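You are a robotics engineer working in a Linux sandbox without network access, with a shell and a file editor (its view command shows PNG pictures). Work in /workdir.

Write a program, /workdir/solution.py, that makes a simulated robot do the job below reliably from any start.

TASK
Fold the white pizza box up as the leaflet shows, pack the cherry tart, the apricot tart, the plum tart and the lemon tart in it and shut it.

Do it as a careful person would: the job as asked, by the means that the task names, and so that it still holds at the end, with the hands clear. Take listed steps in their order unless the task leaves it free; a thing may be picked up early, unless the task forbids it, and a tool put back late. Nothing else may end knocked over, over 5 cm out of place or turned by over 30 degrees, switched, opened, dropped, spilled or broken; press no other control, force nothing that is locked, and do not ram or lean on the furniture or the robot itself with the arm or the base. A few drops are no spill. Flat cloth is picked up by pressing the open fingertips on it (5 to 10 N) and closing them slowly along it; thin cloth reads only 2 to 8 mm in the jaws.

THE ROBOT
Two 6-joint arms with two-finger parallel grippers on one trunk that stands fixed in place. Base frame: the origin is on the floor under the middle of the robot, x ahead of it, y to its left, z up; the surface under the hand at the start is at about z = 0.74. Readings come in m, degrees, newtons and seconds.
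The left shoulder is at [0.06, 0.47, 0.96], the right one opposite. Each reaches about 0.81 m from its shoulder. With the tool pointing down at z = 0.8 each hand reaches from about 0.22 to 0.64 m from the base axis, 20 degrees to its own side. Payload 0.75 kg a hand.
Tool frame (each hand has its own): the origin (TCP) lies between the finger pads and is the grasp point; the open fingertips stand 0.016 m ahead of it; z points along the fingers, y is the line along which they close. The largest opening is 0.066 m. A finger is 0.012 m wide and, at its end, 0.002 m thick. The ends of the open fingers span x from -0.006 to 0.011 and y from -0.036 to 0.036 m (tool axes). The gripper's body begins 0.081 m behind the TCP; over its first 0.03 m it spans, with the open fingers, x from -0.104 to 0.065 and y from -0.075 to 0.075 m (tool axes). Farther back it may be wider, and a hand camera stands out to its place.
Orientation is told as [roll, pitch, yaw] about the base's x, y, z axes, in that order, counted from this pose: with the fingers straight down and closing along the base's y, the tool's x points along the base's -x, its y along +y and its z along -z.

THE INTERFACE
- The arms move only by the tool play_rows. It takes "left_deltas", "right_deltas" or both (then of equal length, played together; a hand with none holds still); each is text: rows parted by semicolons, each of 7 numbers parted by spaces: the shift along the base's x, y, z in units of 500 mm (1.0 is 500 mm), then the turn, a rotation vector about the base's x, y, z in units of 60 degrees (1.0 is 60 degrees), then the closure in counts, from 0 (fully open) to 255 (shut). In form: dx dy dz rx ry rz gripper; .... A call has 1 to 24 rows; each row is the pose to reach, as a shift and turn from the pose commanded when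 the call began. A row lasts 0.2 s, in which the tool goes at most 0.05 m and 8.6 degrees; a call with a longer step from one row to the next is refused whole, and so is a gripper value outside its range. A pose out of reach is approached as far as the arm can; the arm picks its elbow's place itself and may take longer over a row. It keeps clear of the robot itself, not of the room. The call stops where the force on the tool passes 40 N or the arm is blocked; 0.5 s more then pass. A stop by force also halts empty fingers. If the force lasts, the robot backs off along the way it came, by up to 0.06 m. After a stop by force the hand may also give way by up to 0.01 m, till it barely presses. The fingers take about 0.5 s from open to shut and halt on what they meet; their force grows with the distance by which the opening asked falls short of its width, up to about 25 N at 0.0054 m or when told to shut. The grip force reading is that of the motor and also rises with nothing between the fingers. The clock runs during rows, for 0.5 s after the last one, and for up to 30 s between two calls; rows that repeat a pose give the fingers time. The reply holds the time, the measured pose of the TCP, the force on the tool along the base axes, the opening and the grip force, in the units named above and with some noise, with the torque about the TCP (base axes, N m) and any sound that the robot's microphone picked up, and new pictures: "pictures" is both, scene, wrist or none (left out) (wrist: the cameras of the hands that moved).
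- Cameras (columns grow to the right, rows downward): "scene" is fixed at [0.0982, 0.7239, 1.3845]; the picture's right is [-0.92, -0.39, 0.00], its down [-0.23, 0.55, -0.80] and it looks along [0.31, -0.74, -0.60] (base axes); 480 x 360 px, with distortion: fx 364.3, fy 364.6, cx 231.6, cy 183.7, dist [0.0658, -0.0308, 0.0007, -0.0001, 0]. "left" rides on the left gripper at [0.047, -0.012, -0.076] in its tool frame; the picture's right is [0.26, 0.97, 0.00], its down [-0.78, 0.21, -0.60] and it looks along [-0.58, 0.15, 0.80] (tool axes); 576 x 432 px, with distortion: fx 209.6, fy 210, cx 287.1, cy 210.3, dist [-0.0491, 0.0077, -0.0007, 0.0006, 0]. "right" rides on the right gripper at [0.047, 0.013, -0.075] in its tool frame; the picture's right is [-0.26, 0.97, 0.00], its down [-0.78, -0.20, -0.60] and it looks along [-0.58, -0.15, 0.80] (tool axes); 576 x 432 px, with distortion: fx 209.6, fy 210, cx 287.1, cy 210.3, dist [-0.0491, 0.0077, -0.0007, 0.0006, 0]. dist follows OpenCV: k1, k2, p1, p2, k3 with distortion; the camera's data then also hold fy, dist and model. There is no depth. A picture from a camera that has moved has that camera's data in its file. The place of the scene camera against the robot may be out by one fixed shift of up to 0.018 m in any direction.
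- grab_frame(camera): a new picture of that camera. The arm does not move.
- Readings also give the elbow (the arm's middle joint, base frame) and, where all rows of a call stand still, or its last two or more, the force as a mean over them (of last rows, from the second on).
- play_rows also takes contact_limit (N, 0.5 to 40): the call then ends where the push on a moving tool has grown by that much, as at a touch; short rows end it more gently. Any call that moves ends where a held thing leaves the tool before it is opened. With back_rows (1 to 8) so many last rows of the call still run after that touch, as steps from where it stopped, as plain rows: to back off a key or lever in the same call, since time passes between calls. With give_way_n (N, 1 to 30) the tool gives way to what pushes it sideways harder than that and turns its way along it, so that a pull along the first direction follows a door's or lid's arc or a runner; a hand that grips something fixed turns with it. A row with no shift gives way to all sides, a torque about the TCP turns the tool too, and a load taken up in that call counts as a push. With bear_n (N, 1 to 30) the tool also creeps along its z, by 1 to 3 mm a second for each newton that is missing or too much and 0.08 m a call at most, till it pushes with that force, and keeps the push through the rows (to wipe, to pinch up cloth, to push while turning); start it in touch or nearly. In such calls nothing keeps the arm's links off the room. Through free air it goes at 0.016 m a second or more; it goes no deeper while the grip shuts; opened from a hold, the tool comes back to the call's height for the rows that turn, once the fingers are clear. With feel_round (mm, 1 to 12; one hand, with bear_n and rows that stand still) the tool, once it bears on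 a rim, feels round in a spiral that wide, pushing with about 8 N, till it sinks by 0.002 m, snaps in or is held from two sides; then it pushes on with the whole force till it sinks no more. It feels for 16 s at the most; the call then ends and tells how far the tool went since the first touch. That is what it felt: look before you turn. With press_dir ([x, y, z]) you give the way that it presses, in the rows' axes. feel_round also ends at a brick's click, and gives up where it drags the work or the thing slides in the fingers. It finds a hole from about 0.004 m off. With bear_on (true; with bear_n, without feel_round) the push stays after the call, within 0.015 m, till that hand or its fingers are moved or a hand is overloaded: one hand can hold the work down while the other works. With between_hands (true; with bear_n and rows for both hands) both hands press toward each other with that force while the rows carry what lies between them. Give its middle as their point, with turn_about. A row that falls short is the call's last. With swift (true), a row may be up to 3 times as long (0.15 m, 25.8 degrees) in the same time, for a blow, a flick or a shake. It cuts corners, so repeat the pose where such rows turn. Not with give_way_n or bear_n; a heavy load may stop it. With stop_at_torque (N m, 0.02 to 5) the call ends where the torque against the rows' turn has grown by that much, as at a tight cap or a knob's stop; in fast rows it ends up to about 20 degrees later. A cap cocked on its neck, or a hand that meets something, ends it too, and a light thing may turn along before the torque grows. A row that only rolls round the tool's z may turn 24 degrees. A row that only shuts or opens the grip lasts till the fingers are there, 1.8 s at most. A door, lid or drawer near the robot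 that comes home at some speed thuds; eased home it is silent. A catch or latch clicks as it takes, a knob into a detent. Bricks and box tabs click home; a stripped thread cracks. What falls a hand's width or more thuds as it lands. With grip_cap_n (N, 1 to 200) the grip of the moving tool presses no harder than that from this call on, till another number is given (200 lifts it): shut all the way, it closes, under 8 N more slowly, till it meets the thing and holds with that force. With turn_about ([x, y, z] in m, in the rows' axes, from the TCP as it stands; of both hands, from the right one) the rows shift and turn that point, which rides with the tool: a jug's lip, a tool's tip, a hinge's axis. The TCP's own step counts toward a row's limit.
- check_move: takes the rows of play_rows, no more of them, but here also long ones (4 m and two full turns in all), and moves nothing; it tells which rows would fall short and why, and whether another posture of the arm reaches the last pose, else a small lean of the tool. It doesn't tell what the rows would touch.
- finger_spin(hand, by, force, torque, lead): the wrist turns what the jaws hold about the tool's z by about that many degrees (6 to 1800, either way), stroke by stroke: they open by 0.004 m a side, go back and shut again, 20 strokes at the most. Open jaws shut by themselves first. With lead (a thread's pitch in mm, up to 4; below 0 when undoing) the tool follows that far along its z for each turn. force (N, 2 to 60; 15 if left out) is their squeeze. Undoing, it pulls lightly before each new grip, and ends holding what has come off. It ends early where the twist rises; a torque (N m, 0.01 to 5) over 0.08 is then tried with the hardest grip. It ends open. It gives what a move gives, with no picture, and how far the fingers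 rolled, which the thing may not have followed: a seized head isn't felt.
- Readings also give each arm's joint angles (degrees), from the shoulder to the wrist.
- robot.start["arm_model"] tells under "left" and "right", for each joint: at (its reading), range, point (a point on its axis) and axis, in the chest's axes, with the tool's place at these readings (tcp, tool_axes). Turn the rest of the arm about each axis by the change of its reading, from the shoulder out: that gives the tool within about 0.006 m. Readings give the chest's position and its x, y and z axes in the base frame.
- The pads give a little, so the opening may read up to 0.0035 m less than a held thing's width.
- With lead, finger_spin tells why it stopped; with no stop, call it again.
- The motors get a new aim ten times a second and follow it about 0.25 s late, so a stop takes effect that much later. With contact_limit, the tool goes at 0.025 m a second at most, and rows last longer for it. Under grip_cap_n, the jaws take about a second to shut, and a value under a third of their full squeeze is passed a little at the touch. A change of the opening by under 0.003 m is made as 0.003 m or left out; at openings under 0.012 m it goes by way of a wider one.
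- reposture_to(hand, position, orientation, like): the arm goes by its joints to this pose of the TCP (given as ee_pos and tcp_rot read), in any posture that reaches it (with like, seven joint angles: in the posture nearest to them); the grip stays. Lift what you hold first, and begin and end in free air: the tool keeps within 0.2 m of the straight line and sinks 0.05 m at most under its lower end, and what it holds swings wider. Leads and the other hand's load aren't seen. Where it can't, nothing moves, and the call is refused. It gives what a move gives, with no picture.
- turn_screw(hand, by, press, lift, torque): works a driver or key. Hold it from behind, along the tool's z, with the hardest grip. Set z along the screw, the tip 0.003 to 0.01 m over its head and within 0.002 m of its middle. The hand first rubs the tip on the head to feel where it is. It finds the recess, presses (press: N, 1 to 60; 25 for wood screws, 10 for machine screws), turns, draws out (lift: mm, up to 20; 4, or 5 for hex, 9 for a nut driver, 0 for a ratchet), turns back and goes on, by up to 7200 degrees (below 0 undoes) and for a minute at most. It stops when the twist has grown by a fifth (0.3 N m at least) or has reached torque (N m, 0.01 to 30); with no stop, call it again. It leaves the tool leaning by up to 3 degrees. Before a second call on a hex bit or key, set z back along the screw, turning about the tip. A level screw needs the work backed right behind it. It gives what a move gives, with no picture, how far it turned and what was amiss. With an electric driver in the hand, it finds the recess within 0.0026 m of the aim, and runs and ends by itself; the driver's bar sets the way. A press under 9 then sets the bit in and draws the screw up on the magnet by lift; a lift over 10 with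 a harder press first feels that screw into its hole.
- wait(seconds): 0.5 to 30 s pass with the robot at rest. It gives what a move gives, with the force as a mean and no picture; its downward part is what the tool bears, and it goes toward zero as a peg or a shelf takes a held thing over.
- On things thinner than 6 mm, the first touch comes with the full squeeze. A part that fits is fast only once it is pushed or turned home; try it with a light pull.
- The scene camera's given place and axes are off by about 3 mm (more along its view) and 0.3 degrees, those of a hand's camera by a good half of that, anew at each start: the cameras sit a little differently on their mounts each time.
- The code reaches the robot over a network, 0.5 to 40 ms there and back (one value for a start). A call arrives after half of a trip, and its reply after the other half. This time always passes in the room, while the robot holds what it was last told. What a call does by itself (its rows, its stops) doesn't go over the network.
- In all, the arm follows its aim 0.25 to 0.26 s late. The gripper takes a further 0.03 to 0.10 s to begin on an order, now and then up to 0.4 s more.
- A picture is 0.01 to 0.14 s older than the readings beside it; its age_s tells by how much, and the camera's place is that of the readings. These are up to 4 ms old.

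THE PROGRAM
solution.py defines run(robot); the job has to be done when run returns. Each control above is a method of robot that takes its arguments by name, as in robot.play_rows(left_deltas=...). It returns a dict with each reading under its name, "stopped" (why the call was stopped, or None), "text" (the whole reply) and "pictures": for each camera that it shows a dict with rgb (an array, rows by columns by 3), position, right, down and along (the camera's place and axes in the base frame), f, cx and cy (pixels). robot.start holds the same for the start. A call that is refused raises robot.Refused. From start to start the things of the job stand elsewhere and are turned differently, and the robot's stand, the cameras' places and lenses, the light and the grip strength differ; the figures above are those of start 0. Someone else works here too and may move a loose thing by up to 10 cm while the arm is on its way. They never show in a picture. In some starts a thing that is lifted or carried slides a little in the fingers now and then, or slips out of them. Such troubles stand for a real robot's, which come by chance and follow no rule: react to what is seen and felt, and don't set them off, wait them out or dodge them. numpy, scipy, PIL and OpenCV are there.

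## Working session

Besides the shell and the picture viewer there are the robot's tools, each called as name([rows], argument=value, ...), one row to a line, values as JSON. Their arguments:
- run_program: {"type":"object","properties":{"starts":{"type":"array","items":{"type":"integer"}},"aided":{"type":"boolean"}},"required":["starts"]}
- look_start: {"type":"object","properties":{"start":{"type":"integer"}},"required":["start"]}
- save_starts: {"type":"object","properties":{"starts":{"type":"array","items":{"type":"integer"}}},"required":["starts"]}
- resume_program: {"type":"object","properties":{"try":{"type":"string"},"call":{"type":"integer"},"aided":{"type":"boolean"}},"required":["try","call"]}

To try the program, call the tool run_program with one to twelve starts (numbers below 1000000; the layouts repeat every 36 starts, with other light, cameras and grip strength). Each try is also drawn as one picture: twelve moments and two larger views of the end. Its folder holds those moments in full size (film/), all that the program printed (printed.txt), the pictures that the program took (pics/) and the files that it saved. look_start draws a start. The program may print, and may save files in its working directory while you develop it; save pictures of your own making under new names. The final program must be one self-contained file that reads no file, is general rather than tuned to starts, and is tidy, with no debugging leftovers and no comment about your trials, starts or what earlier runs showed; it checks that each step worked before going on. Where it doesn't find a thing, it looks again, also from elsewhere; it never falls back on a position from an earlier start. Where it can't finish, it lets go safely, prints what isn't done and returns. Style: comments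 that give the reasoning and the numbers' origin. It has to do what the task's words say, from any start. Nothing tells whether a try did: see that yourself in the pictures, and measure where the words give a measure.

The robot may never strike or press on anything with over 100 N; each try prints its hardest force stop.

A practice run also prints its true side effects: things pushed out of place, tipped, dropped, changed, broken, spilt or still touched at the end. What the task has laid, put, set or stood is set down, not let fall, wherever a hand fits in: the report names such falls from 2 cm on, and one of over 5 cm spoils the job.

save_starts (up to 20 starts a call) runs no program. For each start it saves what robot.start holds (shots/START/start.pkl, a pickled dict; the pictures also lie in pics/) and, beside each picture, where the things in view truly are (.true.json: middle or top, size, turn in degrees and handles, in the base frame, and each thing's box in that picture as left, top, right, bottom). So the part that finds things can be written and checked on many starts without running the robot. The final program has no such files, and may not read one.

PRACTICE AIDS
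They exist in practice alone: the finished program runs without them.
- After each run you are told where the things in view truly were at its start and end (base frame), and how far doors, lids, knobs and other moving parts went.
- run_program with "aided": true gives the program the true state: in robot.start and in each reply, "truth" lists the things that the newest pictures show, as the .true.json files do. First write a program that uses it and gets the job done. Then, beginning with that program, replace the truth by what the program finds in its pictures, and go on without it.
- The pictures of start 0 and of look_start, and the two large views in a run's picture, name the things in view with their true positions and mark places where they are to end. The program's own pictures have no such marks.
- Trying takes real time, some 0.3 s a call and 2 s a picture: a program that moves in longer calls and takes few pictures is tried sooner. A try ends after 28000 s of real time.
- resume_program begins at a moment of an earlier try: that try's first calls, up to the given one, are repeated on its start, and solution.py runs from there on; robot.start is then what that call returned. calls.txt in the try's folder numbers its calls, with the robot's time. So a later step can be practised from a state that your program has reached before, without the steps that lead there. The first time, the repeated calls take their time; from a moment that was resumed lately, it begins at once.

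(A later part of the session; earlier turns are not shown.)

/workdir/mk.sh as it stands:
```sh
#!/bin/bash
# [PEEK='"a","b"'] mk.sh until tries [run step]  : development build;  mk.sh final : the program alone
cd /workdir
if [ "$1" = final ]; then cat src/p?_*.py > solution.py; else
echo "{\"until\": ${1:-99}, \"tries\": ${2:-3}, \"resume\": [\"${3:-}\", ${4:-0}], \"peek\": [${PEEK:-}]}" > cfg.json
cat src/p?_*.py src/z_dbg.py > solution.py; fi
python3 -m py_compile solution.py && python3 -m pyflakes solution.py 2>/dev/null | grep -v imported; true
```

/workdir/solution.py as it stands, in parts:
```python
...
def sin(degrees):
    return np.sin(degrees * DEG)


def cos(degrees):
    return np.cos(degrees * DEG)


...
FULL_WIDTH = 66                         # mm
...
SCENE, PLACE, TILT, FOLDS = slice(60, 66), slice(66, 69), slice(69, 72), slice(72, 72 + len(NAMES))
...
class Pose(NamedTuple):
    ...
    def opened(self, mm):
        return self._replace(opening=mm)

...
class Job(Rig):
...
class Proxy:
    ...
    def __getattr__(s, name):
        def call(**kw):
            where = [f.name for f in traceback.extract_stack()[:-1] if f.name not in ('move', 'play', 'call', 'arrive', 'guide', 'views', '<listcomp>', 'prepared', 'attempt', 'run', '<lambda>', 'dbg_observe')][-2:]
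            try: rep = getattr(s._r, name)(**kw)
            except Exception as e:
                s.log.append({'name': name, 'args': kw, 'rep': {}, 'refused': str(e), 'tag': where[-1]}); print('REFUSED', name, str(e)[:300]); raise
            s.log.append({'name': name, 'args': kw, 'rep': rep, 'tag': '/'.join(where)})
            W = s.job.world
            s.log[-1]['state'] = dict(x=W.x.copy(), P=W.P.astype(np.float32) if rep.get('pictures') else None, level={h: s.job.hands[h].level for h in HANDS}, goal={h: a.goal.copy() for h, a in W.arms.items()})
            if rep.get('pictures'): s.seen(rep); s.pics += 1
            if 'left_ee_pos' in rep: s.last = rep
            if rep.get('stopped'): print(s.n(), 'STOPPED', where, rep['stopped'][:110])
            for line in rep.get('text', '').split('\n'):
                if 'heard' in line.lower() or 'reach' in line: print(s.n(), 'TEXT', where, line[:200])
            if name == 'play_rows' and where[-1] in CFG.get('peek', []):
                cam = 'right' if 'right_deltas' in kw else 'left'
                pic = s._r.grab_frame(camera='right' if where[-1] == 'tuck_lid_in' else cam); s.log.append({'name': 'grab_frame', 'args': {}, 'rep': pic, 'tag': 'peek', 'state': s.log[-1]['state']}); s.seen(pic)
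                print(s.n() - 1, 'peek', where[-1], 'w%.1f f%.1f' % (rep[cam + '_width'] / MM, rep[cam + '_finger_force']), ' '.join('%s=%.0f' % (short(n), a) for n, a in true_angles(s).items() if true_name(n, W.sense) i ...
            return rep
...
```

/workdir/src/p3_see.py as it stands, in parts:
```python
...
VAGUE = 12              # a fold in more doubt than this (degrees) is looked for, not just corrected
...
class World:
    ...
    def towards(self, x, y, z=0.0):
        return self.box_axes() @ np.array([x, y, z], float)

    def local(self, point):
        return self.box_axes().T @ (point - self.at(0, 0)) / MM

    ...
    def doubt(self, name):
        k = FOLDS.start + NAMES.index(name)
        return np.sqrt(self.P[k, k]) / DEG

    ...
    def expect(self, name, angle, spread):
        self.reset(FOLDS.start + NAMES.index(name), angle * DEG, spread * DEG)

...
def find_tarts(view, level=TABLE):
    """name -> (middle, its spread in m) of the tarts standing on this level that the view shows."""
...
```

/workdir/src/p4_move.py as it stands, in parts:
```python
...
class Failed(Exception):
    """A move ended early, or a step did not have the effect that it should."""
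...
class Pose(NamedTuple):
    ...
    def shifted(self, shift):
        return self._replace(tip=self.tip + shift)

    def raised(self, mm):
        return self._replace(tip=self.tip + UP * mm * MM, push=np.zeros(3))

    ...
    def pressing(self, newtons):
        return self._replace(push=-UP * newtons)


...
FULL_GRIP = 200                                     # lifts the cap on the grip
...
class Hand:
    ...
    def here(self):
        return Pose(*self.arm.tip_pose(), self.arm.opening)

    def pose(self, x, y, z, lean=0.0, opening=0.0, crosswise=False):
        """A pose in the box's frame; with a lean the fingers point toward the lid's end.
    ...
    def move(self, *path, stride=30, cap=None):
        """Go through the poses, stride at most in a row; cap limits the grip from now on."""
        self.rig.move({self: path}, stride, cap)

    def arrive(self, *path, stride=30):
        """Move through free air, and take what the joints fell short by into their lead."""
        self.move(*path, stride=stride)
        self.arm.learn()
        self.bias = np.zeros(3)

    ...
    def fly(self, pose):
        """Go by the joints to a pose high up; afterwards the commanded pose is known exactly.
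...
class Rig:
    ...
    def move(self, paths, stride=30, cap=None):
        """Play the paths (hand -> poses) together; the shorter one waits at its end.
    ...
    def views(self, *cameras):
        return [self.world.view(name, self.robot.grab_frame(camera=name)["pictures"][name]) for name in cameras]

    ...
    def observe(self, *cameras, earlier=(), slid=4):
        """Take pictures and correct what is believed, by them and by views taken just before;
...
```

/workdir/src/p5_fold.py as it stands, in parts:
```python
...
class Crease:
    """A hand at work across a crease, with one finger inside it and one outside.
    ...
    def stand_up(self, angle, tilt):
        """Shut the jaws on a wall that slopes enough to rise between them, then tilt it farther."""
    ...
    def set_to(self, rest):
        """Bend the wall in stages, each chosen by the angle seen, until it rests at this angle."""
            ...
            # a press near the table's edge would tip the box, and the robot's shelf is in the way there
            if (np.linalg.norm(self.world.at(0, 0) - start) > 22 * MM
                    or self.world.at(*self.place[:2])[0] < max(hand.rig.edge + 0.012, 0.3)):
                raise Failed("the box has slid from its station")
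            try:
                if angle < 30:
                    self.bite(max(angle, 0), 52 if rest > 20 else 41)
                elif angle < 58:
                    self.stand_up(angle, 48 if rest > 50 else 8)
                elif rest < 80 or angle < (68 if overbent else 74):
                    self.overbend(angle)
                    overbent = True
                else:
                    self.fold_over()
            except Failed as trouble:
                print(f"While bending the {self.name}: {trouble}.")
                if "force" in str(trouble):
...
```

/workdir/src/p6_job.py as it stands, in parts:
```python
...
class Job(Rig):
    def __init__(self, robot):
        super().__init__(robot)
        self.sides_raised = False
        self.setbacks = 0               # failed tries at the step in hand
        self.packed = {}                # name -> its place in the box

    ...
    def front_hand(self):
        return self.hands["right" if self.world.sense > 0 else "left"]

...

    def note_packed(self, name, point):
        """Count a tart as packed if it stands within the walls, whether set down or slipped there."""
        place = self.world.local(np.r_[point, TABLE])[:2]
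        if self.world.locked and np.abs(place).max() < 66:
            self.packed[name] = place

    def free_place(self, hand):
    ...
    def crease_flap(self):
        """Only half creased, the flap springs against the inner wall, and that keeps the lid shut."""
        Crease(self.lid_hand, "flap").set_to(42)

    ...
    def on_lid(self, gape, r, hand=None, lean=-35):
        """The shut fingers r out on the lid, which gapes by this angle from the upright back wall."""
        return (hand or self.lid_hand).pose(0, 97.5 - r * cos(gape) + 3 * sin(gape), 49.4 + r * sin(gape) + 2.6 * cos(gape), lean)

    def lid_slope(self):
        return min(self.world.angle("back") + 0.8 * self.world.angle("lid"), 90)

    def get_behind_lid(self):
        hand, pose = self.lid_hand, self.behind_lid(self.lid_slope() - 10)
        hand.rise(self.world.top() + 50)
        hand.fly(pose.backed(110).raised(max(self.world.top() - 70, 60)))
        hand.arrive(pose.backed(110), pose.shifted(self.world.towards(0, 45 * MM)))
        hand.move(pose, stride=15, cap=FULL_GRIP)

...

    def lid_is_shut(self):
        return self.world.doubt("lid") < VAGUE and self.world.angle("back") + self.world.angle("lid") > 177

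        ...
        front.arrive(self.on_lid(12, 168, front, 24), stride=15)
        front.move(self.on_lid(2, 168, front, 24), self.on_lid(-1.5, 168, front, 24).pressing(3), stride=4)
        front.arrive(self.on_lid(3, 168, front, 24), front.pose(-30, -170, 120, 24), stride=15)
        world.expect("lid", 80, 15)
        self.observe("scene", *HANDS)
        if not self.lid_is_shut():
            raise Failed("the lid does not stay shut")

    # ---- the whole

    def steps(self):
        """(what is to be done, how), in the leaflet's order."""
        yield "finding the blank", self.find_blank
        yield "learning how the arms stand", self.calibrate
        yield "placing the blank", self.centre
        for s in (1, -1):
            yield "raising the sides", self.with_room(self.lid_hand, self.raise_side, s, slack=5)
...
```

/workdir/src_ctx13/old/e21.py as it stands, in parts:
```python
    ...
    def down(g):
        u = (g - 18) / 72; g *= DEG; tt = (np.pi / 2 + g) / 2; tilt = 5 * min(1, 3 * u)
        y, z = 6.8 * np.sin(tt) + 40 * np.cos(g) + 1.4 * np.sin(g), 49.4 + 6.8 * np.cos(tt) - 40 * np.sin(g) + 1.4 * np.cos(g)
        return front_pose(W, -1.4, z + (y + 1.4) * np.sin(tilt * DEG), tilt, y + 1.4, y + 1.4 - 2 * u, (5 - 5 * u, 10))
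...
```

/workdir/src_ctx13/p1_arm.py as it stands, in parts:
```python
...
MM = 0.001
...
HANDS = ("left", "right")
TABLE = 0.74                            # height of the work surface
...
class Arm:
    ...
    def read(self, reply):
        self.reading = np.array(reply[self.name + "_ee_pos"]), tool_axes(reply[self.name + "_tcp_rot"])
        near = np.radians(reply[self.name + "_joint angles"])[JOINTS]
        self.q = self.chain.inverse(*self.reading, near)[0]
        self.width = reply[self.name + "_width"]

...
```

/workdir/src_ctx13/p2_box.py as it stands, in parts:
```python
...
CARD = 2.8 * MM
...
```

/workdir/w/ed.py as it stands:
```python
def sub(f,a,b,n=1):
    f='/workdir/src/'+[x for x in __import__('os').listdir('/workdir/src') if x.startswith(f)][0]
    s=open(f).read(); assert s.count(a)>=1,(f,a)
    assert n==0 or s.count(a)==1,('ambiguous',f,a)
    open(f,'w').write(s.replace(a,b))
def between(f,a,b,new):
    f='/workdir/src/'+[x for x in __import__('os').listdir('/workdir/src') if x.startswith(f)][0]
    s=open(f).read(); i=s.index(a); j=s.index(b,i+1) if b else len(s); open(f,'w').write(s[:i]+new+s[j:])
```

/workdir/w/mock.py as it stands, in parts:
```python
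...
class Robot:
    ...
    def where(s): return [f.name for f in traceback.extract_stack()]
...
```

```bash
cd /workdir && rm -rf src_ctx15 && cp -r src src_ctx15 && cat w/ed.py && cat > w/e1.py <<'EOF'
exec(open('w/ed.py').read())
between('p6', "    def lid_is_shut(self):", "    # ---- the whole", '''    def before_box(self):
        return self.front_hand.pose(-15, -185, 120, 24)

    def tarts_show(self):
        """Whether the front hand's camera sees tarts in the box; a shut lid hides them all."""
        seen = find_tarts(self.views(self.front_hand.name)[0], TABLE + CARD)
        return sum(self.in_box(middle) for middle, _ in seen.values()) > 1

    def lid_is_down(self):
        world = self.world
        world.expect("back", 88, 2)
        world.expect("lid", 80, 15)
        world.expect("flap", 68, 14)
        self.observe("scene", *HANDS, slid=6)
        return world.doubt("lid") < VAGUE and world.angle("back") + world.angle("lid") > 172

    def lower_lid(self):
        """Push the back wall upright and the lid on, until it gapes by 30 degrees."""
        world, hand = self.world, self.lid_hand
        hand.move(*map(self.behind_lid, np.linspace(self.lid_slope(), 90, 11)), stride=20)
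        world.expect("back", 90, 2)
        world.expect("lid", 59, 5)
        hand.arrive(*[self.on_lid(gape, np.interp(gape, (45, 65), (110, 150))) for gape in range(85, 29, -5)], stride=12)
        self.observe("scene", self.front_hand.name)

    def tuck_flap(self, r):
        """One hand presses the lid down, r out from its hinge, while the other bends the flap in."""
        hand, front = self.lid_hand, self.front_hand
        front.arrive(front.pose(0, -150, 118, 24), front.pose(0, -125, 92, 24), stride=20)
        hand.move(self.on_lid(22, r).pressing(2), stride=8)
        hand.bias = np.zeros(3)
        # Leaning by 24 degrees, the flank of the fingers is upright and bears on the flap's edge.
        # Each line: place of that flank, its push, the lid's gape and the press on the lid.
        for y, z, push, gape, press in ((-116, 91, 0, 22, 3), (-108, 88, 1, 22, 3), (-96, 70, 3, 22, 3), (-86, 66, 4, 22, 3),
                                        (-79, 63, 4, 22, 4), (-79, 57, 4, 15, 5), (-84, 55, 4, 9, 6), (-88, 56, 2, 3, 7)):
            aims = {front: front.pose(0, y - 2, z, 24)._replace(push=self.world.towards(0, push)),
                    hand: self.on_lid(gape, r).pressing(press * 60 / r)}
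            self.move({h: [aim.shifted(h.bias)] for h, aim in aims.items()}, 5)
            for h, aim in aims.items():
                h.bias = h.bias + 0.6 * (aim.tip - h.here().tip)

    def close_lid(self):
        """Lower the lid and tuck its flap in. The hand on it rises only a little until it is seen
        to stay down. Where the box slid away from the push, a press nearer the hinge holds it better."""
        hand, front = self.lid_hand, self.front_hand
        self.lower_lid()
        for r in (60, 48, 40, 40):
            try:
                self.tuck_flap(r)
            except Failed as trouble:
                print(f"While tucking the flap in: {trouble}.")
            away = front.here().raised(4).shifted(self.world.towards(0, -18 * MM))
            front.arrive(away, away.raised(40), self.before_box(), stride=12)
            hand.move(hand.here().raised(0), self.on_lid(25, r), stride=8)
            if self.lid_is_down():
                return hand.move(hand.pose(0, 60, 90, -35), hand.pose(0, 160, 130, -35), stride=15)
        raise Failed("the flap does not go in")

    def shut(self):
        world, front = self.world, self.front_hand
        front.fly(self.before_box())
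        front.move(self.before_box(), cap=FULL_GRIP)
        gaping = not self.lid_moved or self.tarts_show()
        if gaping:
            self.observe("scene", front.name)
            self.get_behind_lid()
        self.lid_moved = True
        try:
            if gaping:
                self.close_lid()
            front.arrive(self.on_lid(12, 168, front, 24).raised(20), self.on_lid(12, 168, front, 24), stride=15)
            front.move(self.on_lid(2, 168, front, 24), self.on_lid(-1.5, 168, front, 24).pressing(3), stride=4)
            front.arrive(self.on_lid(3, 168, front, 24), self.before_box(), stride=15)
            if self.tarts_show() or not self.lid_is_down() or world.angle("back") + world.angle("lid") < 177:
                raise Failed("the lid does not stay shut")
        except Failed:
            # let go half way, the lid springs open, by how much is not known
            for name, angle, spread in (("back", 58, 18), ("lid", 50, 24), ("flap", 62, 14)):
                world.expect(name, angle, spread)
            raise

''')
sub('p6', '''    def note_packed(self, name, point):
        """Count a tart as packed if it stands within the walls, whether set down or slipped there."""
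        place = self.world.local(np.r_[point, TABLE])[:2]
        if self.world.locked and np.abs(place).max() < 66:
            self.packed[name] = place
''', '''    def in_box(self, point):
        return self.world.locked and np.abs(self.world.local(np.r_[point, TABLE])[:2]).max() < 70

    def note_packed(self, name, point):
        """Count a tart as packed if it stands within the walls, whether set down or slipped there."""
        if self.in_box(point):
            self.packed[name] = self.world.local(np.r_[point, TABLE])[:2]
''')
sub('p6', '''        self.sides_raised = False
''', '''        self.sides_raised = self.lid_moved = False
''')
sub('p6', 'Crease(self.lid_hand, "flap").set_to(42)', 'Crease(self.lid_hand, "flap").set_to(45)')
sub('p5', 'self.stand_up(angle, 48 if rest > 50 else 8)', 'self.stand_up(angle, 48 if rest > 50 else 12)')
EOF
python3 w/e1.py && grep -n "flap=" runs/11[01]*/out.txt | grep -v "lid=" | awk -F: '{print $1, $3}' | sed 's/.*runs.//; s/out.txt//; s/box.*flap/flap/; s/play.*//' | head -70
```

```text
def sub(f,a,b,n=1):
    f='/workdir/src/'+[x for x in __import__('os').listdir('/workdir/src') if x.startswith(f)][0]
    s=open(f).read(); assert s.count(a)>=1,(f,a)
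    assert n==0 or s.count(a)==1,('ambiguous',f,a)
    open(f,'w').write(s.replace(a,b))
def between(f,a,b,new):
    f='/workdir/src/'+[x for x in __import__('os').listdir('/workdir/src') if x.startswith(f)][0]
    s=open(f).read(); i=s.index(a); j=s.index(b,i+1) if b else len(s); open(f,'w').write(s[:i]+new+s[j:])
110_start15/ 827   measure/observe ll q0.98 flap=23.9~1(24.2) be+=78.8~2(74.7) 
110_start15/ 843   measure/observe ll q0.53 flap=47.9~14(59.6) be+=78.8~2(74.6) 
110_start15/ 843   measure/observe ll q0.53 flap=47.9~14(59.6) be+=78.8~2(74.6) 
110_start15/ 843   measure/observe ll q0.52 flap=47.9~14(59.6) be+=78.8~2(74.6) 
110_start15/ 843   measure/observe ll q0.53 flap=47.9~14(59.6) be+=78.8~2(74.6) 
110_start15/ 843   measure/observe ll q0.55 flap=47.9~14(59.6) be+=78.8~2(74.6) 
110_start15/ 843   measure/observe ll q0.53 flap=47.9~14(59.6) be+=78.8~2(74.6) 
110_start15/ 854   <module>/find_flap=47.9~14(59.6) be+=78.7~2(?74.6) 
110_start15/ 854   <module>/find_flap=62.5~1(59.6) be+=78.7~2(?74.6) 
110_start15/ 894   raise_lid/observe l q0.98 flap=64.3~0(59.5) 
110_start23/ 590   measure/observe ll q0.98 flap=24.6~1(24.2) be+=78.3~2(?73.6) 
110_start23/ 606   measure/observe ll q0.99 flap=45.3~1(42.0) be+=78.3~2(?73.5) 
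110_start27/ 530   measure/observe ll q0.99 flap=23.9~1(23.9) be+=79.5~2(75.4) 
110_start27/ 546   measure/observe ll q0.99 flap=43.1~1(40.7) be+=79.5~2(75.3) 
110_start29/ 553   measure/observe ll q0.97 flap=26.4~1(23.7) be+=81.1~2(76.1) 
110_start29/ 569   measure/observe ll q0.98 flap=43.7~1(40.9) be+=81.1~2(76.1) 
110_start3/ 560   measure/observe ll q0.98 flap=24.0~1(24.2) be+=78.8~2(74.5) 
110_start3/ 576   measure/observe ll q0.99 flap=42.3~1(40.1) be+=78.8~2(74.4) 
110_start4/ 557   measure/observe ll q0.98 flap=24.8~1(23.9) 
110_start4/ 573   measure/observe ll q0.98 flap=43.7~1(40.3) 
111_start12/ 539   measure/observe ll q0.97 flap=24.7~1(24.6) be+=77.5~2(73.2) 
111_start12/ 555   measure/observe ll q0.98 flap=43.7~1(41.3) be+=77.5~2(73.2) 
111_start13/ 536   measure/observe ll q0.99 flap=13.8~1(14.9) 
111_start13/ 552   measure/observe ll q0.99 flap=34.1~1(33.8) 
111_start13/ 564   measure/observe ll q0.99 flap=50.3~1(49.4) 
111_start13/ 597   raise_lid/observe l q0.96 flap=53.2~1(49.0) 
111_start17/ 574   measure/observe ll q0.98 flap=24.0~1(24.5) 
111_start17/ 590   measure/observe ll q0.99 flap=47.8~1(45.2) 
111_start17/ 627   raise_lid/observe l q1.00 flap=49.2~1(44.9) 
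111_start26/ 557   measure/observe ll q0.98 flap=23.9~1(24.0) be+=79.7~2(74.7) 
111_start26/ 573   measure/observe ll q0.98 flap=44.2~1(41.6) be+=79.7~2(74.7) 
111_start35/ 743   measure/observe ll q0.99 flap=22.4~1(22.8) 
111_start35/ 759   measure/observe ll q0.99 flap=42.9~1(40.6) 
111_start35/ 780   raise_lid/observe l q0.99 flap=44.8~1(40.5) 
111_start6/ 490   measure/observe ll q0.98 flap=22.6~1(24.0) be+=79.5~2(74.7) 
111_start6/ 505   measure/observe ll q0.99 flap=21.7~1(24.4) be+=79.5~2(74.7) 
111_start6/ 521   measure/observe ll q0.98 flap=41.9~1(40.5) be+=79.5~2(74.6) 
111_start6/ 533   measure/observe ll q0.99 flap=52.6~1(50.2) be+=79.5~3(74.6) 
111_start8/ 473   measure/observe ll q0.99 flap=23.9~1(23.1) be+=77.1~2(72.6) 
111_start8/ 489   measure/observe ll q0.99 flap=44.2~1(41.6) be+=77.1~2(72.5) 
111_start9/ 605   measure/observe ll q0.98 flap=25.1~1(23.9) be+=78.0~2(?72.9) 
111_start9/ 621   measure/observe ll q0.97 flap=44.8~1(41.8) be+=78.0~2(?72.9) 
```

```bash
cd /workdir && python3 - <<'EOF'
exec(open('w/ed.py').read())
sub('p6', 'Crease(self.lid_hand, "flap").set_to(45)', 'Crease(self.lid_hand, "flap").set_to(48)')
sub('p5', 'self.stand_up(angle, 48 if rest > 50 else 12)', 'self.stand_up(angle, 48 if rest > 50 else 10)')
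EOF
cat > w/x4.py <<'EOF'

_tuck = Job.tuck_flap
def bad_tuck(self, r):
    if r == 60:
        self.world.x[PLACE] += self.world.towards(0, -16) * MM
        _tuck(self, r)
        self.world.x[PLACE] += self.world.towards(0, 10) * MM
    else:
        _tuck(self, r)
Job.tuck_flap = bad_tuck
EOF
./mk.sh 99 8 111_start35 17 && cat w/x4.py >> solution.py
```

```text
(no output)
```

resume_program(try="111_start35", call=864, aided=true)

```text
start 35: the program ran to its end; ended at 1766 s after 217 calls; force stops 0; side effects: none; picture: runs/113_start35/film.png
truly, at the start (base frame, m): white pizza box middle [0.469, -0.01, 0.741], turned -1.0 degrees; cherry tart middle [0.325, 0.421, 0.751], turned -89.0 degrees; white pizza box inside top [0.469, -0.009, 0.743], turned -1.0 degrees; apricot tart middle [0.417, -0.323, 0.751], turned 71.0 degrees; plum tart middle [0.648, 0.419, 0.751], turned -123.0 degrees; lemon tart middle [0.547, -0.35, 0.751], turned 40.0 degrees; white pizza box left lid wing middle [0.366, 0.23, 0.741], turned to 0.0 degrees (shut 90.0, open 0.0); white pizza box left back ear middle [0.355, 0.111, 0.741], turned to 0.0 degrees (shut 90.0, open 0.0); white pizza box lid middle [0.472, 0.226, 0.741], turned to 0.0 degrees (shut 90.0, open 0.0); white pizza box back wall middle [0.47, 0.11, 0.741], turned to -0.0 degrees (shut 90.0, open 0.0); white pizza box lid flap middle [0.473, 0.337, 0.741], turned to 0.0 degrees (shut 90.0, open 0.0); white pizza box left front ear middle [0.351, -0.131, 0.741], turned to -0.0 degrees (shut 90.0, open 0.0); white pizza box left side middle [0.353, -0.009, 0.741], turned to 0.0 degrees (shut 90.0, open 0.0); white pizza box right lid wing middle [0.578, 0.228, 0.741], turned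 to 0.0 degrees (shut 90.0, open 0.0); white pizza box right back ear middle [0.586, 0.108, 0.741], turned to 0.0 degrees (shut 90.0, open 0.0); white pizza box wall top middle [0.467, -0.159, 0.741], turned to -0.0 degrees (shut 90.0, open 0.0)
truly, at the end (base frame, m): white pizza box middle [0.437, -0.179, 0.741], turned 0.0 degrees; cherry tart middle [0.475, -0.125, 0.754], turned -125.0 degrees; white pizza box inside top [0.437, -0.178, 0.743], turned 0.0 degrees; apricot tart middle [0.474, -0.204, 0.754], turned 95.0 degrees; plum tart middle [0.404, -0.124, 0.754], turned -178.0 degrees; lemon tart middle [0.404, -0.204, 0.754], turned 77.0 degrees; white pizza box wall top middle [0.438, -0.273, 0.79], turned to 86.1 degrees (shut 90.0, open 0.0); white pizza box front wall middle [0.438, -0.276, 0.766], turned to 89.4 degrees (shut 90.0, open 0.0); white pizza box inner wall middle [0.438, -0.269, 0.766], turned to 93.0 degrees (shut 90.0, open 0.0); white pizza box left side middle [0.345, -0.18, 0.766], turned to 89.1 degrees (shut 90.0, open 0.0); white pizza box right side middle [0.529, -0.179, 0.766], turned to 89.0 degrees (shut 90.0, open 0.0); white pizza box lid flap middle [0.437, -0.128, 0.965], turned to 36.2 degrees (shut 90.0, open 0.0); white pizza box left lid wing middle [0.349, -0.102, 0.864], turned to 88.4 degrees (shut 90.0, open 0.0); white pizza box right lid wing middle [0.525, -0.101, 0.864], turned to 85.3 degrees (shut 90.0, open 0.0); white pizza box lid middle [0.437, -0.083, 0.867], turned to 54.9 degrees (shut 90.0, open 0.0); white pizza box left back ear middle [0.372, -0.085, 0.766], turned to 86.8 degrees (shut 90.0, open 0.0)
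truly, parts that move: white pizza box left lid wing turns from 90 (shut) to 0 (open) degrees: 0 at the start, 0 to 89.3 on the way, 88.4 at the end; white pizza box left back ear turns from 90 (shut) to 0 (open) degrees: 0 at the start, 0 to 98.7 on the way, 86.8 at the end; white pizza box lid turns from 90 (shut) to 0 (open) degrees: 0 at the start, 0 to 87.8 on the way, 54.9 at the end; white pizza box back wall turns from 90 (shut) to 0 (open) degrees: -0 at the start, -0 to 90.5 on the way, 53.4 at the end; white pizza box lid flap turns from 90 (shut) to 0 (open) degrees: 0 at the start, 0 to 85.7 on the way, 36.2 at the end; white pizza box left front ear turns from 90 (shut) to 0 (open) degrees: -0 at the start, -0 to 89.6 on the way, 89.6 at the end; white pizza box left side turns from 90 (shut) to 0 (open) degrees: 0 at the start, 0 to 89.1 on the way, 89.1 at the end; white pizza box right lid wing turns from 90 (shut) to 0 (open) degrees: 0 at the start, 0 to 87.6 on the way, 85.3 at the end
```

```bash
cd /workdir && cut -c1-200 runs/113_start35/out.txt | head -70
```

```text
== STEP 17 shutting the lid call 864 t1453 real 0 level -0.4 2.1 
869   shut/observe sr q1.00 box 420 -47 -0.9 err 4.7 -5.2 0.1 play 0.15
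876   lower_lid/observe sr q1.00 box 419 -47 -0.8 err 4.3 -3.6 0.2 lid=58.8~2(58.1) play 0.10
891   lid_is_down/observe slr q0.90 box 422 -49 -0.8 err 4.7 -4.3 0.2 lid=69.8~2(72.1) flap=68.0~14(35.0) play 0.11
906   lid_is_down/observe slr q0.25 box 422 -53 -0.9 err 5.4 -31.1 0.1 lid=73.7~2(77.8) flap=68.0~14(34.8) play 0.23
906   lid_is_down/observe slr q0.94 box 421 -26 -1.1 err 4.0 -4.1 -0.1 lid=75.8~1(77.8) flap=41.0~4(34.8) play 0.14
921   lid_is_down/observe slr q0.41 box 430 -19 -1.0 err 12.6 -19.3 0.0 lid=76.9~1(78.6) flap=59.6~4(34.9) play 0.14
921   lid_is_down/observe slr q0.94 box 421 -4 -1.2 err 4.2 -3.8 -0.2 lid=76.6~1(78.6) flap=40.0~4(34.9) play 0.19
936   lid_is_down/observe slr q0.41 box 428 -4 -1.0 err 10.6 -24.6 0.0 lid=79.5~1(79.7) flap=71.6~4(34.9) play 0.19
936   lid_is_down/observe slr q0.95 box 422 17 -0.9 err 5.0 -3.6 0.1 lid=77.3~1(79.7) flap=71.8~3(34.9) be-=84.9~2(?89.2) play 0.18
While shutting the lid: the flap does not go in.
947   <module>/find_box_again slr q0.93 box 422 16 -1.0 err 4.8 -5.0 0.0 back=71.4~3(53.5) lid=43.7~4(55.0) flap=62.0~14(35.1) play 0.24
947   <module>/find_box_again slr q0.31 box 433 22 -10.1 err 16.4 0.8 -9.1 back=68.0~4(53.5) lid=50.0~24(55.0) flap=62.0~14(35.1) play 0.28
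952   shut/observe sr q0.95 box 421 15 -1.1 err 4.2 -5.9 -0.1 back=67.2~2(?53.5) lid=40.5~2(55.0) flap=62.0~14(35.1) play 0.21
959   lower_lid/observe sr q0.14 box 424 18 0.1 err 1.1 67.7 0.1 back=90.3~2(63.9) lid=60.0~5(60.6) flap=62.0~14(35.7) be-=82.9~2(?98.3) be+=89.3~2(99.3) play 0.20
959   lower_lid/observe sr q0.20 box 425 -4 1.0 err 2.0 46.3 1.0 back=90.2~2(63.9) lid=59.3~5(60.6) flap=62.0~14(35.7) be-=82.9~2(?98.3) be+=89.2~2(99.3) play 0.18
959   lower_lid/observe sr q0.12 box 423 32 2.0 err 0.1 82.1 2.0 back=90.5~2(63.9) lid=60.7~5(60.6) flap=62.0~14(35.7) be-=83.0~2(?98.3) be+=89.2~2(99.3) play 0.20
959   lower_lid/observe sr q0.19 box 424 -7 -0.2 err 0.9 43.2 -0.2 back=90.1~2(63.9) lid=59.0~5(60.6) flap=62.0~14(35.7) be-=82.9~2(?98.3) be+=89.2~2(99.3) play 0.21
959   lower_lid/observe sr q0.16 box 437 13 -0.8 err 14.4 63.2 -0.8 back=89.9~2(63.9) lid=59.2~5(60.6) flap=62.0~14(35.7) be-=82.9~2(?98.3) be+=89.3~2(99.3) play 0.21
959   lower_lid/observe sr q0.14 box 423 17 2.5 err -0.0 67.0 2.5 back=90.3~2(63.9) lid=59.8~5(60.6) flap=62.0~14(35.7) be-=82.9~2(?98.3) be+=89.3~2(99.3) play 0.20
While shutting the lid: the box is not where it was.
969   <module>/find_box_again slr q0.60 box 426 1 -0.7 err 3.0 50.7 -0.7 back=48.0~4(?63.9) lid=50.0~24(54.9) flap=62.0~14(35.7) be+=89.2~2(?99.3) play 0.14
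969   <module>/find_box_again slr q0.96 box 431 -57 -0.2 err 8.3 -7.1 -0.2 back=61.7~2(?63.9) lid=44.6~2(54.9) flap=62.0~14(35.7) be-=82.6~1(86.8) be+=89.2~2(?99.3) play 0.37
974   shut/observe sr q0.96 box 427 -57 -0.0 err 4.2 -7.4 -0.0 lid=45.0~2(54.9) flap=62.0~14(?35.7) play 0.30
981   lower_lid/observe sr q0.14 box 428 -61 0.2 err -2.6 57.7 -0.8 back=89.8~2(64.9) lid=58.0~5(60.3) flap=62.0~14(36.0) be-=82.9~2(?98.7) be+=88.9~2(100.5) play 0.29
981   lower_lid/observe sr q0.22 box 435 -69 4.8 err 3.5 50.5 3.8 back=90.0~2(64.9) lid=58.7~5(60.3) flap=62.0~14(36.0) be-=82.9~2(?98.7) be+=88.9~2(100.5) play 0.31
981   lower_lid/observe sr q0.09 box 427 -45 2.1 err -3.7 73.5 1.1 back=89.7~2(64.9) lid=58.0~5(60.3) flap=62.0~14(36.0) be-=82.9~2(?98.7) be+=89.2~2(100.5) play 0.32
981   lower_lid/observe sr q0.21 box 435 -69 4.2 err 3.5 50.3 3.2 back=90.1~2(64.9) lid=59.0~5(60.3) flap=62.0~14(36.0) be-=82.9~2(?98.7) be+=88.8~2(100.5) play 0.32
981   lower_lid/observe sr q0.22 box 435 -67 4.5 err 3.7 51.9 3.5 back=90.1~2(64.9) lid=59.3~5(60.3) flap=62.0~14(36.0) be-=82.9~2(?98.7) be+=88.9~2(100.5) play 0.29
981   lower_lid/observe sr q0.14 box 429 -66 1.1 err -1.6 52.5 0.1 back=89.7~2(64.9) lid=57.8~5(60.3) flap=62.0~14(36.0) be-=82.9~2(?98.7) be+=88.9~2(100.5) play 0.29
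While shutting the lid: the box is not where it was.
991   <module>/find_box_again slr q0.55 box 433 -67 0.3 err 2.4 52.0 -0.7 back=58.0~18(?64.9) lid=50.0~24(54.6) flap=62.0~14(36.0) play 0.17
991   <module>/find_box_again slr q0.87 box 439 -120 0.6 err 7.7 -1.3 -0.4 back=94.0~1(?64.9) lid=83.5~1(54.6) flap=76.8~1(36.0) play 0.23
996   shut/observe sr q0.74 box 437 -121 0.7 err 5.9 -1.5 -0.3 back=95.0~1(?64.9) lid=82.9~1(54.6) flap=76.3~1(36.0) play 0.12
996   shut/observe sr q0.75 box 437 -121 0.7 err 5.8 -1.5 -0.3 back=95.1~1(?64.9) lid=82.7~1(54.6) flap=76.4~1(36.0) play 0.13
996   shut/observe sr q0.71 box 436 -120 0.8 err 5.4 -1.1 -0.2 back=94.6~1(?64.9) lid=83.0~1(54.6) flap=76.8~2(36.0) play 0.12
996   shut/observe sr q0.73 box 440 -124 0.2 err 9.2 -5.0 -0.8 back=94.8~1(?64.9) lid=83.0~1(54.6) flap=76.0~1(36.0) play 0.34
996   shut/observe sr q0.76 box 446 -120 0.8 err 15.4 -1.3 -0.2 back=94.8~1(?64.9) lid=83.0~1(54.6) flap=76.3~1(36.0) play 0.26
996   shut/observe sr q0.69 box 436 -121 0.7 err 4.8 -1.6 -0.3 back=94.8~1(?64.9) lid=83.0~1(54.6) flap=76.3~1(36.0) play 0.14
While shutting the lid: a pose is out of the left hand's reach.
1010   <module>/find_box_again slr q0.76 box 440 -119 0.5 err 8.8 -0.2 -0.5 back=93.3~1(52.9) lid=79.6~2(54.6) flap=62.9~2(36.0) be-=82.4~1(?86.8) play 0.24
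1010   <module>/find_box_again slr q0.36 box 458 -109 12.7 err 27.1 9.6 11.7 back=95.0~1(52.9) lid=92.4~2(54.6) flap=68.3~2(36.0) play 0.31
1015   shut/observe sr q0.73 box 441 -120 0.5 err 9.8 -0.9 -0.5 back=95.0~1(?52.9) lid=79.9~1(54.6) flap=64.2~2(36.0) be-=82.6~1(86.8) play 0.16
1015   shut/observe sr q0.73 box 441 -121 0.3 err 9.6 -1.7 -0.7 back=95.0~1(?52.9) lid=79.8~1(54.6) flap=64.0~2(36.0) be-=82.5~1(86.8) play 0.16
1015   shut/observe sr q0.73 box 441 -120 0.5 err 9.7 -0.6 -0.5 back=95.0~1(?52.9) lid=79.9~1(54.6) flap=64.2~2(36.0) be-=82.6~1(86.8) play 0.15
1015   shut/observe sr q0.75 box 441 -123 0.2 err 10.5 -4.4 -0.8 back=94.6~1(?52.9) lid=80.5~2(54.6) flap=64.0~2(36.0) be-=82.6~1(86.8) play 0.32
1015   shut/observe sr q0.72 box 444 -120 0.8 err 13.3 -1.3 -0.2 back=94.9~1(?52.9) lid=80.2~1(54.6) flap=64.3~2(36.0) be-=82.5~1(86.8) play 0.20
1015   shut/observe sr q0.74 box 439 -120 0.5 err 7.9 -1.0 -0.5 back=95.0~1(?52.9) lid=79.9~1(54.6) flap=64.2~2(36.0) be-=82.6~1(86.8) play 0.16
While shutting the lid: a pose is out of the left hand's reach.
1029   <module>/find_box_again slr q0.80 box 441 -120 0.8 err 10.0 -0.7 -0.2 back=94.0~1(52.9) lid=83.6~1(54.6) flap=72.5~1(36.0) be-=82.5~1(?86.8) play 0.16
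1029   <module>/find_box_again slr q0.31 box 461 -106 16.0 err 30.3 12.9 15.0 back=93.5~1(52.9) lid=85.7~2(54.6) flap=60.4~2(36.0) be-=82.6~1(?86.8) play 0.16
1034   shut/observe sr q0.74 box 442 -120 0.6 err 10.7 -1.1 -0.4 back=94.9~1(?52.9) lid=82.6~1(54.6) flap=72.8~1(36.0) be-=82.6~1(86.8) play 0.16
1034   shut/observe sr q0.71 box 443 -121 0.6 err 11.7 -1.9 -0.4 back=95.9~1(?52.9) lid=83.3~1(54.6) flap=72.3~1(36.0) be-=82.7~1(86.8) play 0.16
1034   shut/observe sr q0.73 box 442 -120 0.6 err 10.5 -0.7 -0.4 back=95.0~1(?52.9) lid=82.6~1(54.6) flap=72.9~1(36.0) be-=82.6~1(86.8) play 0.16
1034   shut/observe sr q0.73 box 444 -126 0.2 err 12.7 -7.3 -0.8 back=95.8~1(?52.9) lid=83.3~1(54.6) flap=72.7~1(36.0) play 0.56
1034   shut/observe sr q0.70 box 444 -121 0.8 err 12.7 -1.7 -0.2 back=95.9~1(?52.9) lid=83.4~1(54.6) flap=72.4~1(36.0) be-=82.6~1(86.8) play 0.16
1034   shut/observe sr q0.73 box 440 -120 0.5 err 9.3 -1.0 -0.5 back=94.9~1(?52.9) lid=82.7~1(54.6) flap=72.9~1(36.0) be-=82.6~1(86.8) play 0.17
1041   lower_lid/observe sr q0.21 box 439 -121 0.6 err 2.4 56.7 0.6 back=90.0~2(63.2) lid=58.7~2(61.1) flap=72.8~2(36.2) be-=82.6~2(?98.7) be+=85.5~2(100.5) play 0.12
1041   lower_lid/observe sr q0.26 box 438 -121 0.9 err 1.1 57.3 0.9 back=89.5~2(63.2) lid=56.8~2(61.1) flap=72.8~2(36.2) be-=82.6~2(?98.7) be+=85.5~2(100.5) play 0.13
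1041   lower_lid/observe sr q0.15 box 438 -116 1.0 err 1.0 61.5 1.0 back=89.7~2(63.2) lid=57.3~2(61.1) flap=72.8~2(36.2) be-=82.6~2(?98.7) be+=85.5~2(100.5) play 0.12
1041   lower_lid/observe sr q0.23 box 439 -122 0.8 err 1.7 56.4 0.8 back=89.8~2(63.2) lid=57.7~2(61.1) flap=72.8~2(36.2) be-=82.6~2(?98.7) be+=85.6~2(100.5) play 0.12
1041   lower_lid/observe sr q0.20 box 440 -121 1.4 err 3.1 57.4 1.4 back=90.1~2(63.2) lid=59.2~2(61.1) flap=72.8~2(36.2) be-=82.6~2(?98.7) be+=85.6~2(100.5) play 0.15
1041   lower_lid/observe sr q0.25 box 437 -121 0.4 err 0.0 56.8 0.4 back=89.5~2(63.2) lid=56.8~2(61.1) flap=72.8~2(36.2) be-=82.6~2(?98.7) be+=85.5~2(100.5) play 0.14
While shutting the lid: the box is not where it was.
1051   <module>/find_box_again slr q0.49 box 443 -125 -0.0 err 5.5 53.7 -0.0 back=42.0~4(?63.2) lid=50.0~24(54.9) flap=62.0~14(36.2) be-=82.6~1(86.8) be+=85.5~2(?100.5) play 0.10
1051   <module>/find_box_again slr q0.18 box 461 -180 -29.3 err 24.4 -1.0 -29.3 back=62.4~4(?63.2) lid=50.0~24(54.9) flap=62.0~14(36.2) be-=82.8~1(86.8) be+=85.5~2(?100.5) play 0.12
1058   <module>/find_box_again slr q0.55 box 442 -129 0.7 err 5.0 49.8 0.7 back=42.1~4(?63.2) lid=50.0~24(54.9) flap=62.0~14(36.2) be-=82.6~1(86.8) be+=85.4~2(?100.5) play 0.13
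1058   <module>/find_box_again slr q0.88 box 450 -180 1.3 err 12.5 -1.2 1.3 back=87.6~2(?63.2) lid=2.1~3(54.9) flap=62.0~14(36.2) be-=82.4~1(86.8) be+=85.1~2(?100.5) play 0.33
1063   shut/observe sr q0.84 box 448 -180 0.4 err 11.1 -1.0 0.4 back=87.4~2(?63.2) lid=2.4~2(54.9) flap=62.0~14(36.2) be-=82.3~2(?86.8) be+=84.8~2(89.2) wing+=89.3~1(85.3) play 0.09
1063   shut/observe sr q0.83 box 448 -180 0.3 err 10.8 -1.1 0.3 back=87.4~2(?63.2) lid=2.6~2(54.9) flap=62.0~14(36.2) be-=82.3~2(?86.8) be+=84.8~2(89.2) play 0.10
```

View /workdir/runs/113_start35/film.png

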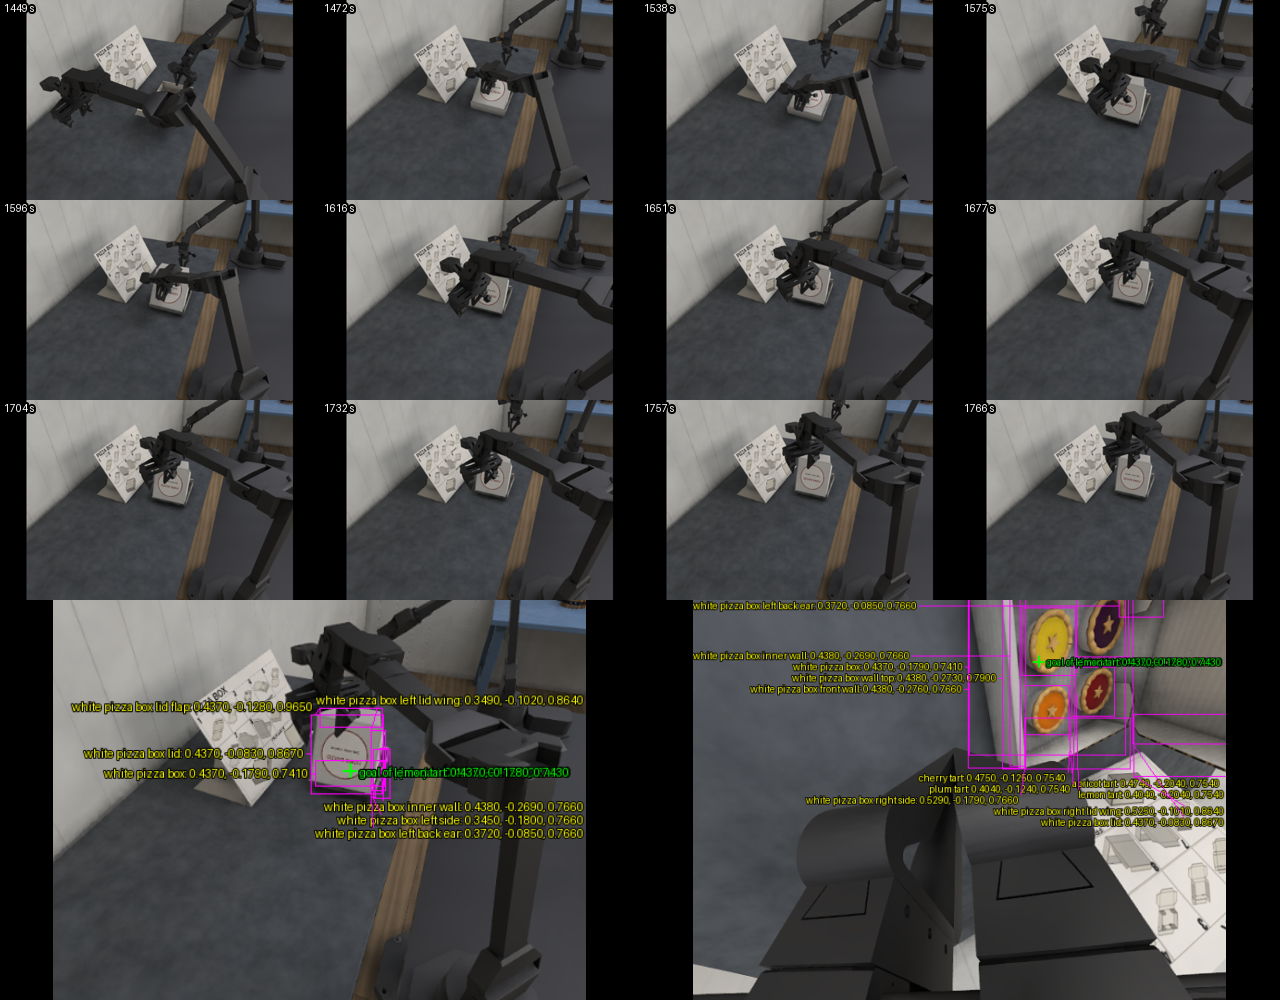

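```bash
cd /workdir && cat > w/e2.py <<'EOF'
exec(open('w/ed.py').read())
between('p6', "    def lower_lid(self):", "    def shut(self):", '''    def astride_hinge(self, gape, lean=-35, opening=FULL_WIDTH):
        """One fingertip on the lid; at the full lean and opening the other is behind the back wall."""
        pose = self.on_lid(gape, (53.5 + 3 * sin(gape)) / cos(gape), lean=lean)
        return pose.shifted(self.world.towards(0, cos(lean), sin(lean)) * opening / 2 * MM).opened(opening)

    def lower_lid(self):
        """Push the back wall upright and the lid on, until it gapes by 22 degrees."""
        world, hand = self.world, self.lid_hand
        hand.move(*map(self.behind_lid, np.linspace(self.lid_slope(), 90, 11)), stride=20)
        world.expect("back", 90, 2)
        world.expect("lid", 59, 5)
        hand.arrive(*[self.on_lid(gape, np.interp(gape, (45, 65), (110, 150))) for gape in range(85, 29, -5)], stride=12)
        self.observe("scene", self.front_hand.name)
        hand.move(self.astride_hinge(24, -12, 0), stride=8)
        hand.move(*[self.astride_hinge(24, -12, opening) for opening in np.linspace(0, FULL_WIDTH, 7)[1:]], stride=8)

    def tuck_flap(self):
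        """One hand presses the lid down and keeps the box from sliding, while the other bends the flap in."""
        world, hand, front = self.world, self.lid_hand, self.front_hand
        front.arrive(front.pose(0, -150, 118, 24), front.pose(0, -125, 92, 24), stride=20)
        hand.move(self.astride_hinge(22, -12), self.astride_hinge(22).pressing(2), stride=8)
        hand.bias = np.zeros(3)
        # Leaning by 24 degrees, the flank of the fingers is upright and bears on the flap's edge.
        # Each line: place of that flank, its push, the lid's gape and the press on the lid.
        for y, z, push, gape, press in ((-116, 91, 0, 22, 3), (-108, 88, 1, 22, 3), (-96, 70, 3, 22, 3), (-86, 66, 4, 22, 3),
                                        (-79, 63, 4, 22, 4), (-79, 57, 4, 15, 5), (-84, 55, 4, 9, 6), (-88, 56, 2, 3, 7)):
            aims = {front: front.pose(0, y - 2, z, 24)._replace(push=world.towards(0, push)),
                    hand: self.astride_hinge(gape)._replace(push=world.towards(0, -push / 2, -press))}
            self.move({h: [aim.shifted(h.bias)] for h, aim in aims.items()}, 5)
            for h, aim in aims.items():
                h.bias = h.bias + 0.6 * (aim.tip - h.here().tip)

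    def close_lid(self):
        """Lower the lid and tuck its flap in. The hand on it rises only a little until it is seen to stay down."""
        hand, front = self.lid_hand, self.front_hand
        self.lower_lid()
        for _ in range(4):
            try:
                self.tuck_flap()
            except Failed as trouble:
                print(f"While tucking the flap in: {trouble}.")
            away = front.here().raised(4).shifted(self.world.towards(0, -18 * MM))
            front.arrive(away, away.raised(40), self.before_box(), stride=12)
            hand.move(hand.here(), self.astride_hinge(24, -12), stride=8)
            if self.lid_is_down():
                return hand.move(hand.here().raised(30), hand.pose(0, 160, 130, -35, FULL_WIDTH), stride=15)
        raise Failed("the flap does not go in")

''')
sub('z_', "'right' if where[-1] == 'tuck_lid_in' else cam", "'right' if where[-1] == 'tuck_flap' else cam")
EOF
python3 w/e2.py; cat > w/x4.py <<'EOF'

_tuck = Job.tuck_flap
COUNT = []
def bad_tuck(self):
    COUNT.append(1)
    if len(COUNT) == 1:
        pose = self.front_hand.pose
        self.front_hand.pose = lambda x, y, *a, **k: pose(x, min(y - 20, -104), *a, **k)
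        _tuck(self)
        del self.front_hand.pose
    else:
        _tuck(self)
Job.tuck_flap = bad_tuck
EOF
PEEK='"tuck_flap","lower_lid"' ./mk.sh 99 1 111_start35 17 && cat w/x4.py >> solution.py
```

```text
(no output)
```

resume_program(try="111_start35", call=864, aided=true)

```text
start 35: the program ran to its end; ended at 1540 s after 78 calls; force stops 0; side effects: none; picture: runs/114_start35/film.png
truly, at the start (base frame, m): white pizza box middle [0.469, -0.01, 0.741], turned -1.0 degrees; cherry tart middle [0.325, 0.421, 0.751], turned -89.0 degrees; white pizza box inside top [0.469, -0.009, 0.743], turned -1.0 degrees; apricot tart middle [0.417, -0.323, 0.751], turned 71.0 degrees; plum tart middle [0.648, 0.419, 0.751], turned -123.0 degrees; lemon tart middle [0.547, -0.35, 0.751], turned 40.0 degrees; white pizza box left lid wing middle [0.366, 0.23, 0.741], turned to 0.0 degrees (shut 90.0, open 0.0); white pizza box left back ear middle [0.355, 0.111, 0.741], turned to 0.0 degrees (shut 90.0, open 0.0); white pizza box lid middle [0.472, 0.226, 0.741], turned to 0.0 degrees (shut 90.0, open 0.0); white pizza box back wall middle [0.47, 0.11, 0.741], turned to -0.0 degrees (shut 90.0, open 0.0); white pizza box lid flap middle [0.473, 0.337, 0.741], turned to 0.0 degrees (shut 90.0, open 0.0); white pizza box left front ear middle [0.351, -0.131, 0.741], turned to -0.0 degrees (shut 90.0, open 0.0); white pizza box left side middle [0.353, -0.009, 0.741], turned to 0.0 degrees (shut 90.0, open 0.0); white pizza box right lid wing middle [0.578, 0.228, 0.741], turned to 0.0 degrees (shut 90.0, open 0.0); white pizza box right back ear middle [0.586, 0.108, 0.741], turned to 0.0 degrees (shut 90.0, open 0.0); white pizza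 box wall top middle [0.467, -0.159, 0.741], turned to -0.0 degrees (shut 90.0, open 0.0)
truly, at the end (base frame, m): white pizza box inside top [0.42, -0.057, 0.743], turned -1.0 degrees; white pizza box wall top middle [0.418, -0.152, 0.79], turned to 86.1 degrees (shut 90.0, open 0.0); white pizza box back wall middle [0.422, 0.039, 0.766], turned to 87.5 degrees (shut 90.0, open 0.0); white pizza box front wall middle [0.418, -0.155, 0.766], turned to 89.4 degrees (shut 90.0, open 0.0); white pizza box inner wall middle [0.418, -0.148, 0.766], turned to 93.0 degrees (shut 90.0, open 0.0); white pizza box left back ear middle [0.357, 0.036, 0.766], turned to 89.5 degrees (shut 90.0, open 0.0); white pizza box lid middle [0.42, -0.052, 0.786], turned to 94.6 degrees (shut 90.0, open 0.0); white pizza box left lid wing middle [0.333, -0.052, 0.767], turned to 88.7 degrees (shut 90.0, open 0.0); white pizza box right side middle [0.512, -0.061, 0.766], turned to 89.6 degrees (shut 90.0, open 0.0); white pizza box left side middle [0.328, -0.057, 0.766], turned to 89.6 degrees (shut 90.0, open 0.0); pizza box leaflet middle [0.731, -0.146, 0.873], turned -94.0 degrees
truly, parts that move: white pizza box left lid wing turns from 90 (shut) to 0 (open) degrees: 0 at the start, 0 to 89.3 on the way, 88.7 at the end; white pizza box left back ear turns from 90 (shut) to 0 (open) degrees: 0 at the start, 0 to 90 on the way, 89.5 at the end; white pizza box lid turns from 90 (shut) to 0 (open) degrees: 0 at the start, 0 to 94.6 on the way, 94.6 at the end; white pizza box back wall turns from 90 (shut) to 0 (open) degrees: -0 at the start, -0 to 90.6 on the way, 87.5 at the end; white pizza box lid flap turns from 90 (shut) to 0 (open) degrees: 0 at the start, 0 to 104.4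 on the way, 85.1 at the end; white pizza box left front ear turns from 90 (shut) to 0 (open) degrees: -0 at the start, -0 to -0 on the way, -0 at the end; white pizza box left side turns from 90 (shut) to 0 (open) degrees: 0 at the start, 0 to 89.6 on the way, 89.6 at the end; white pizza box right lid wing turns from 90 (shut) to 0 (open) degrees: 0 at the start, 0 to 87.2 on the way, 87.2 at the end
```

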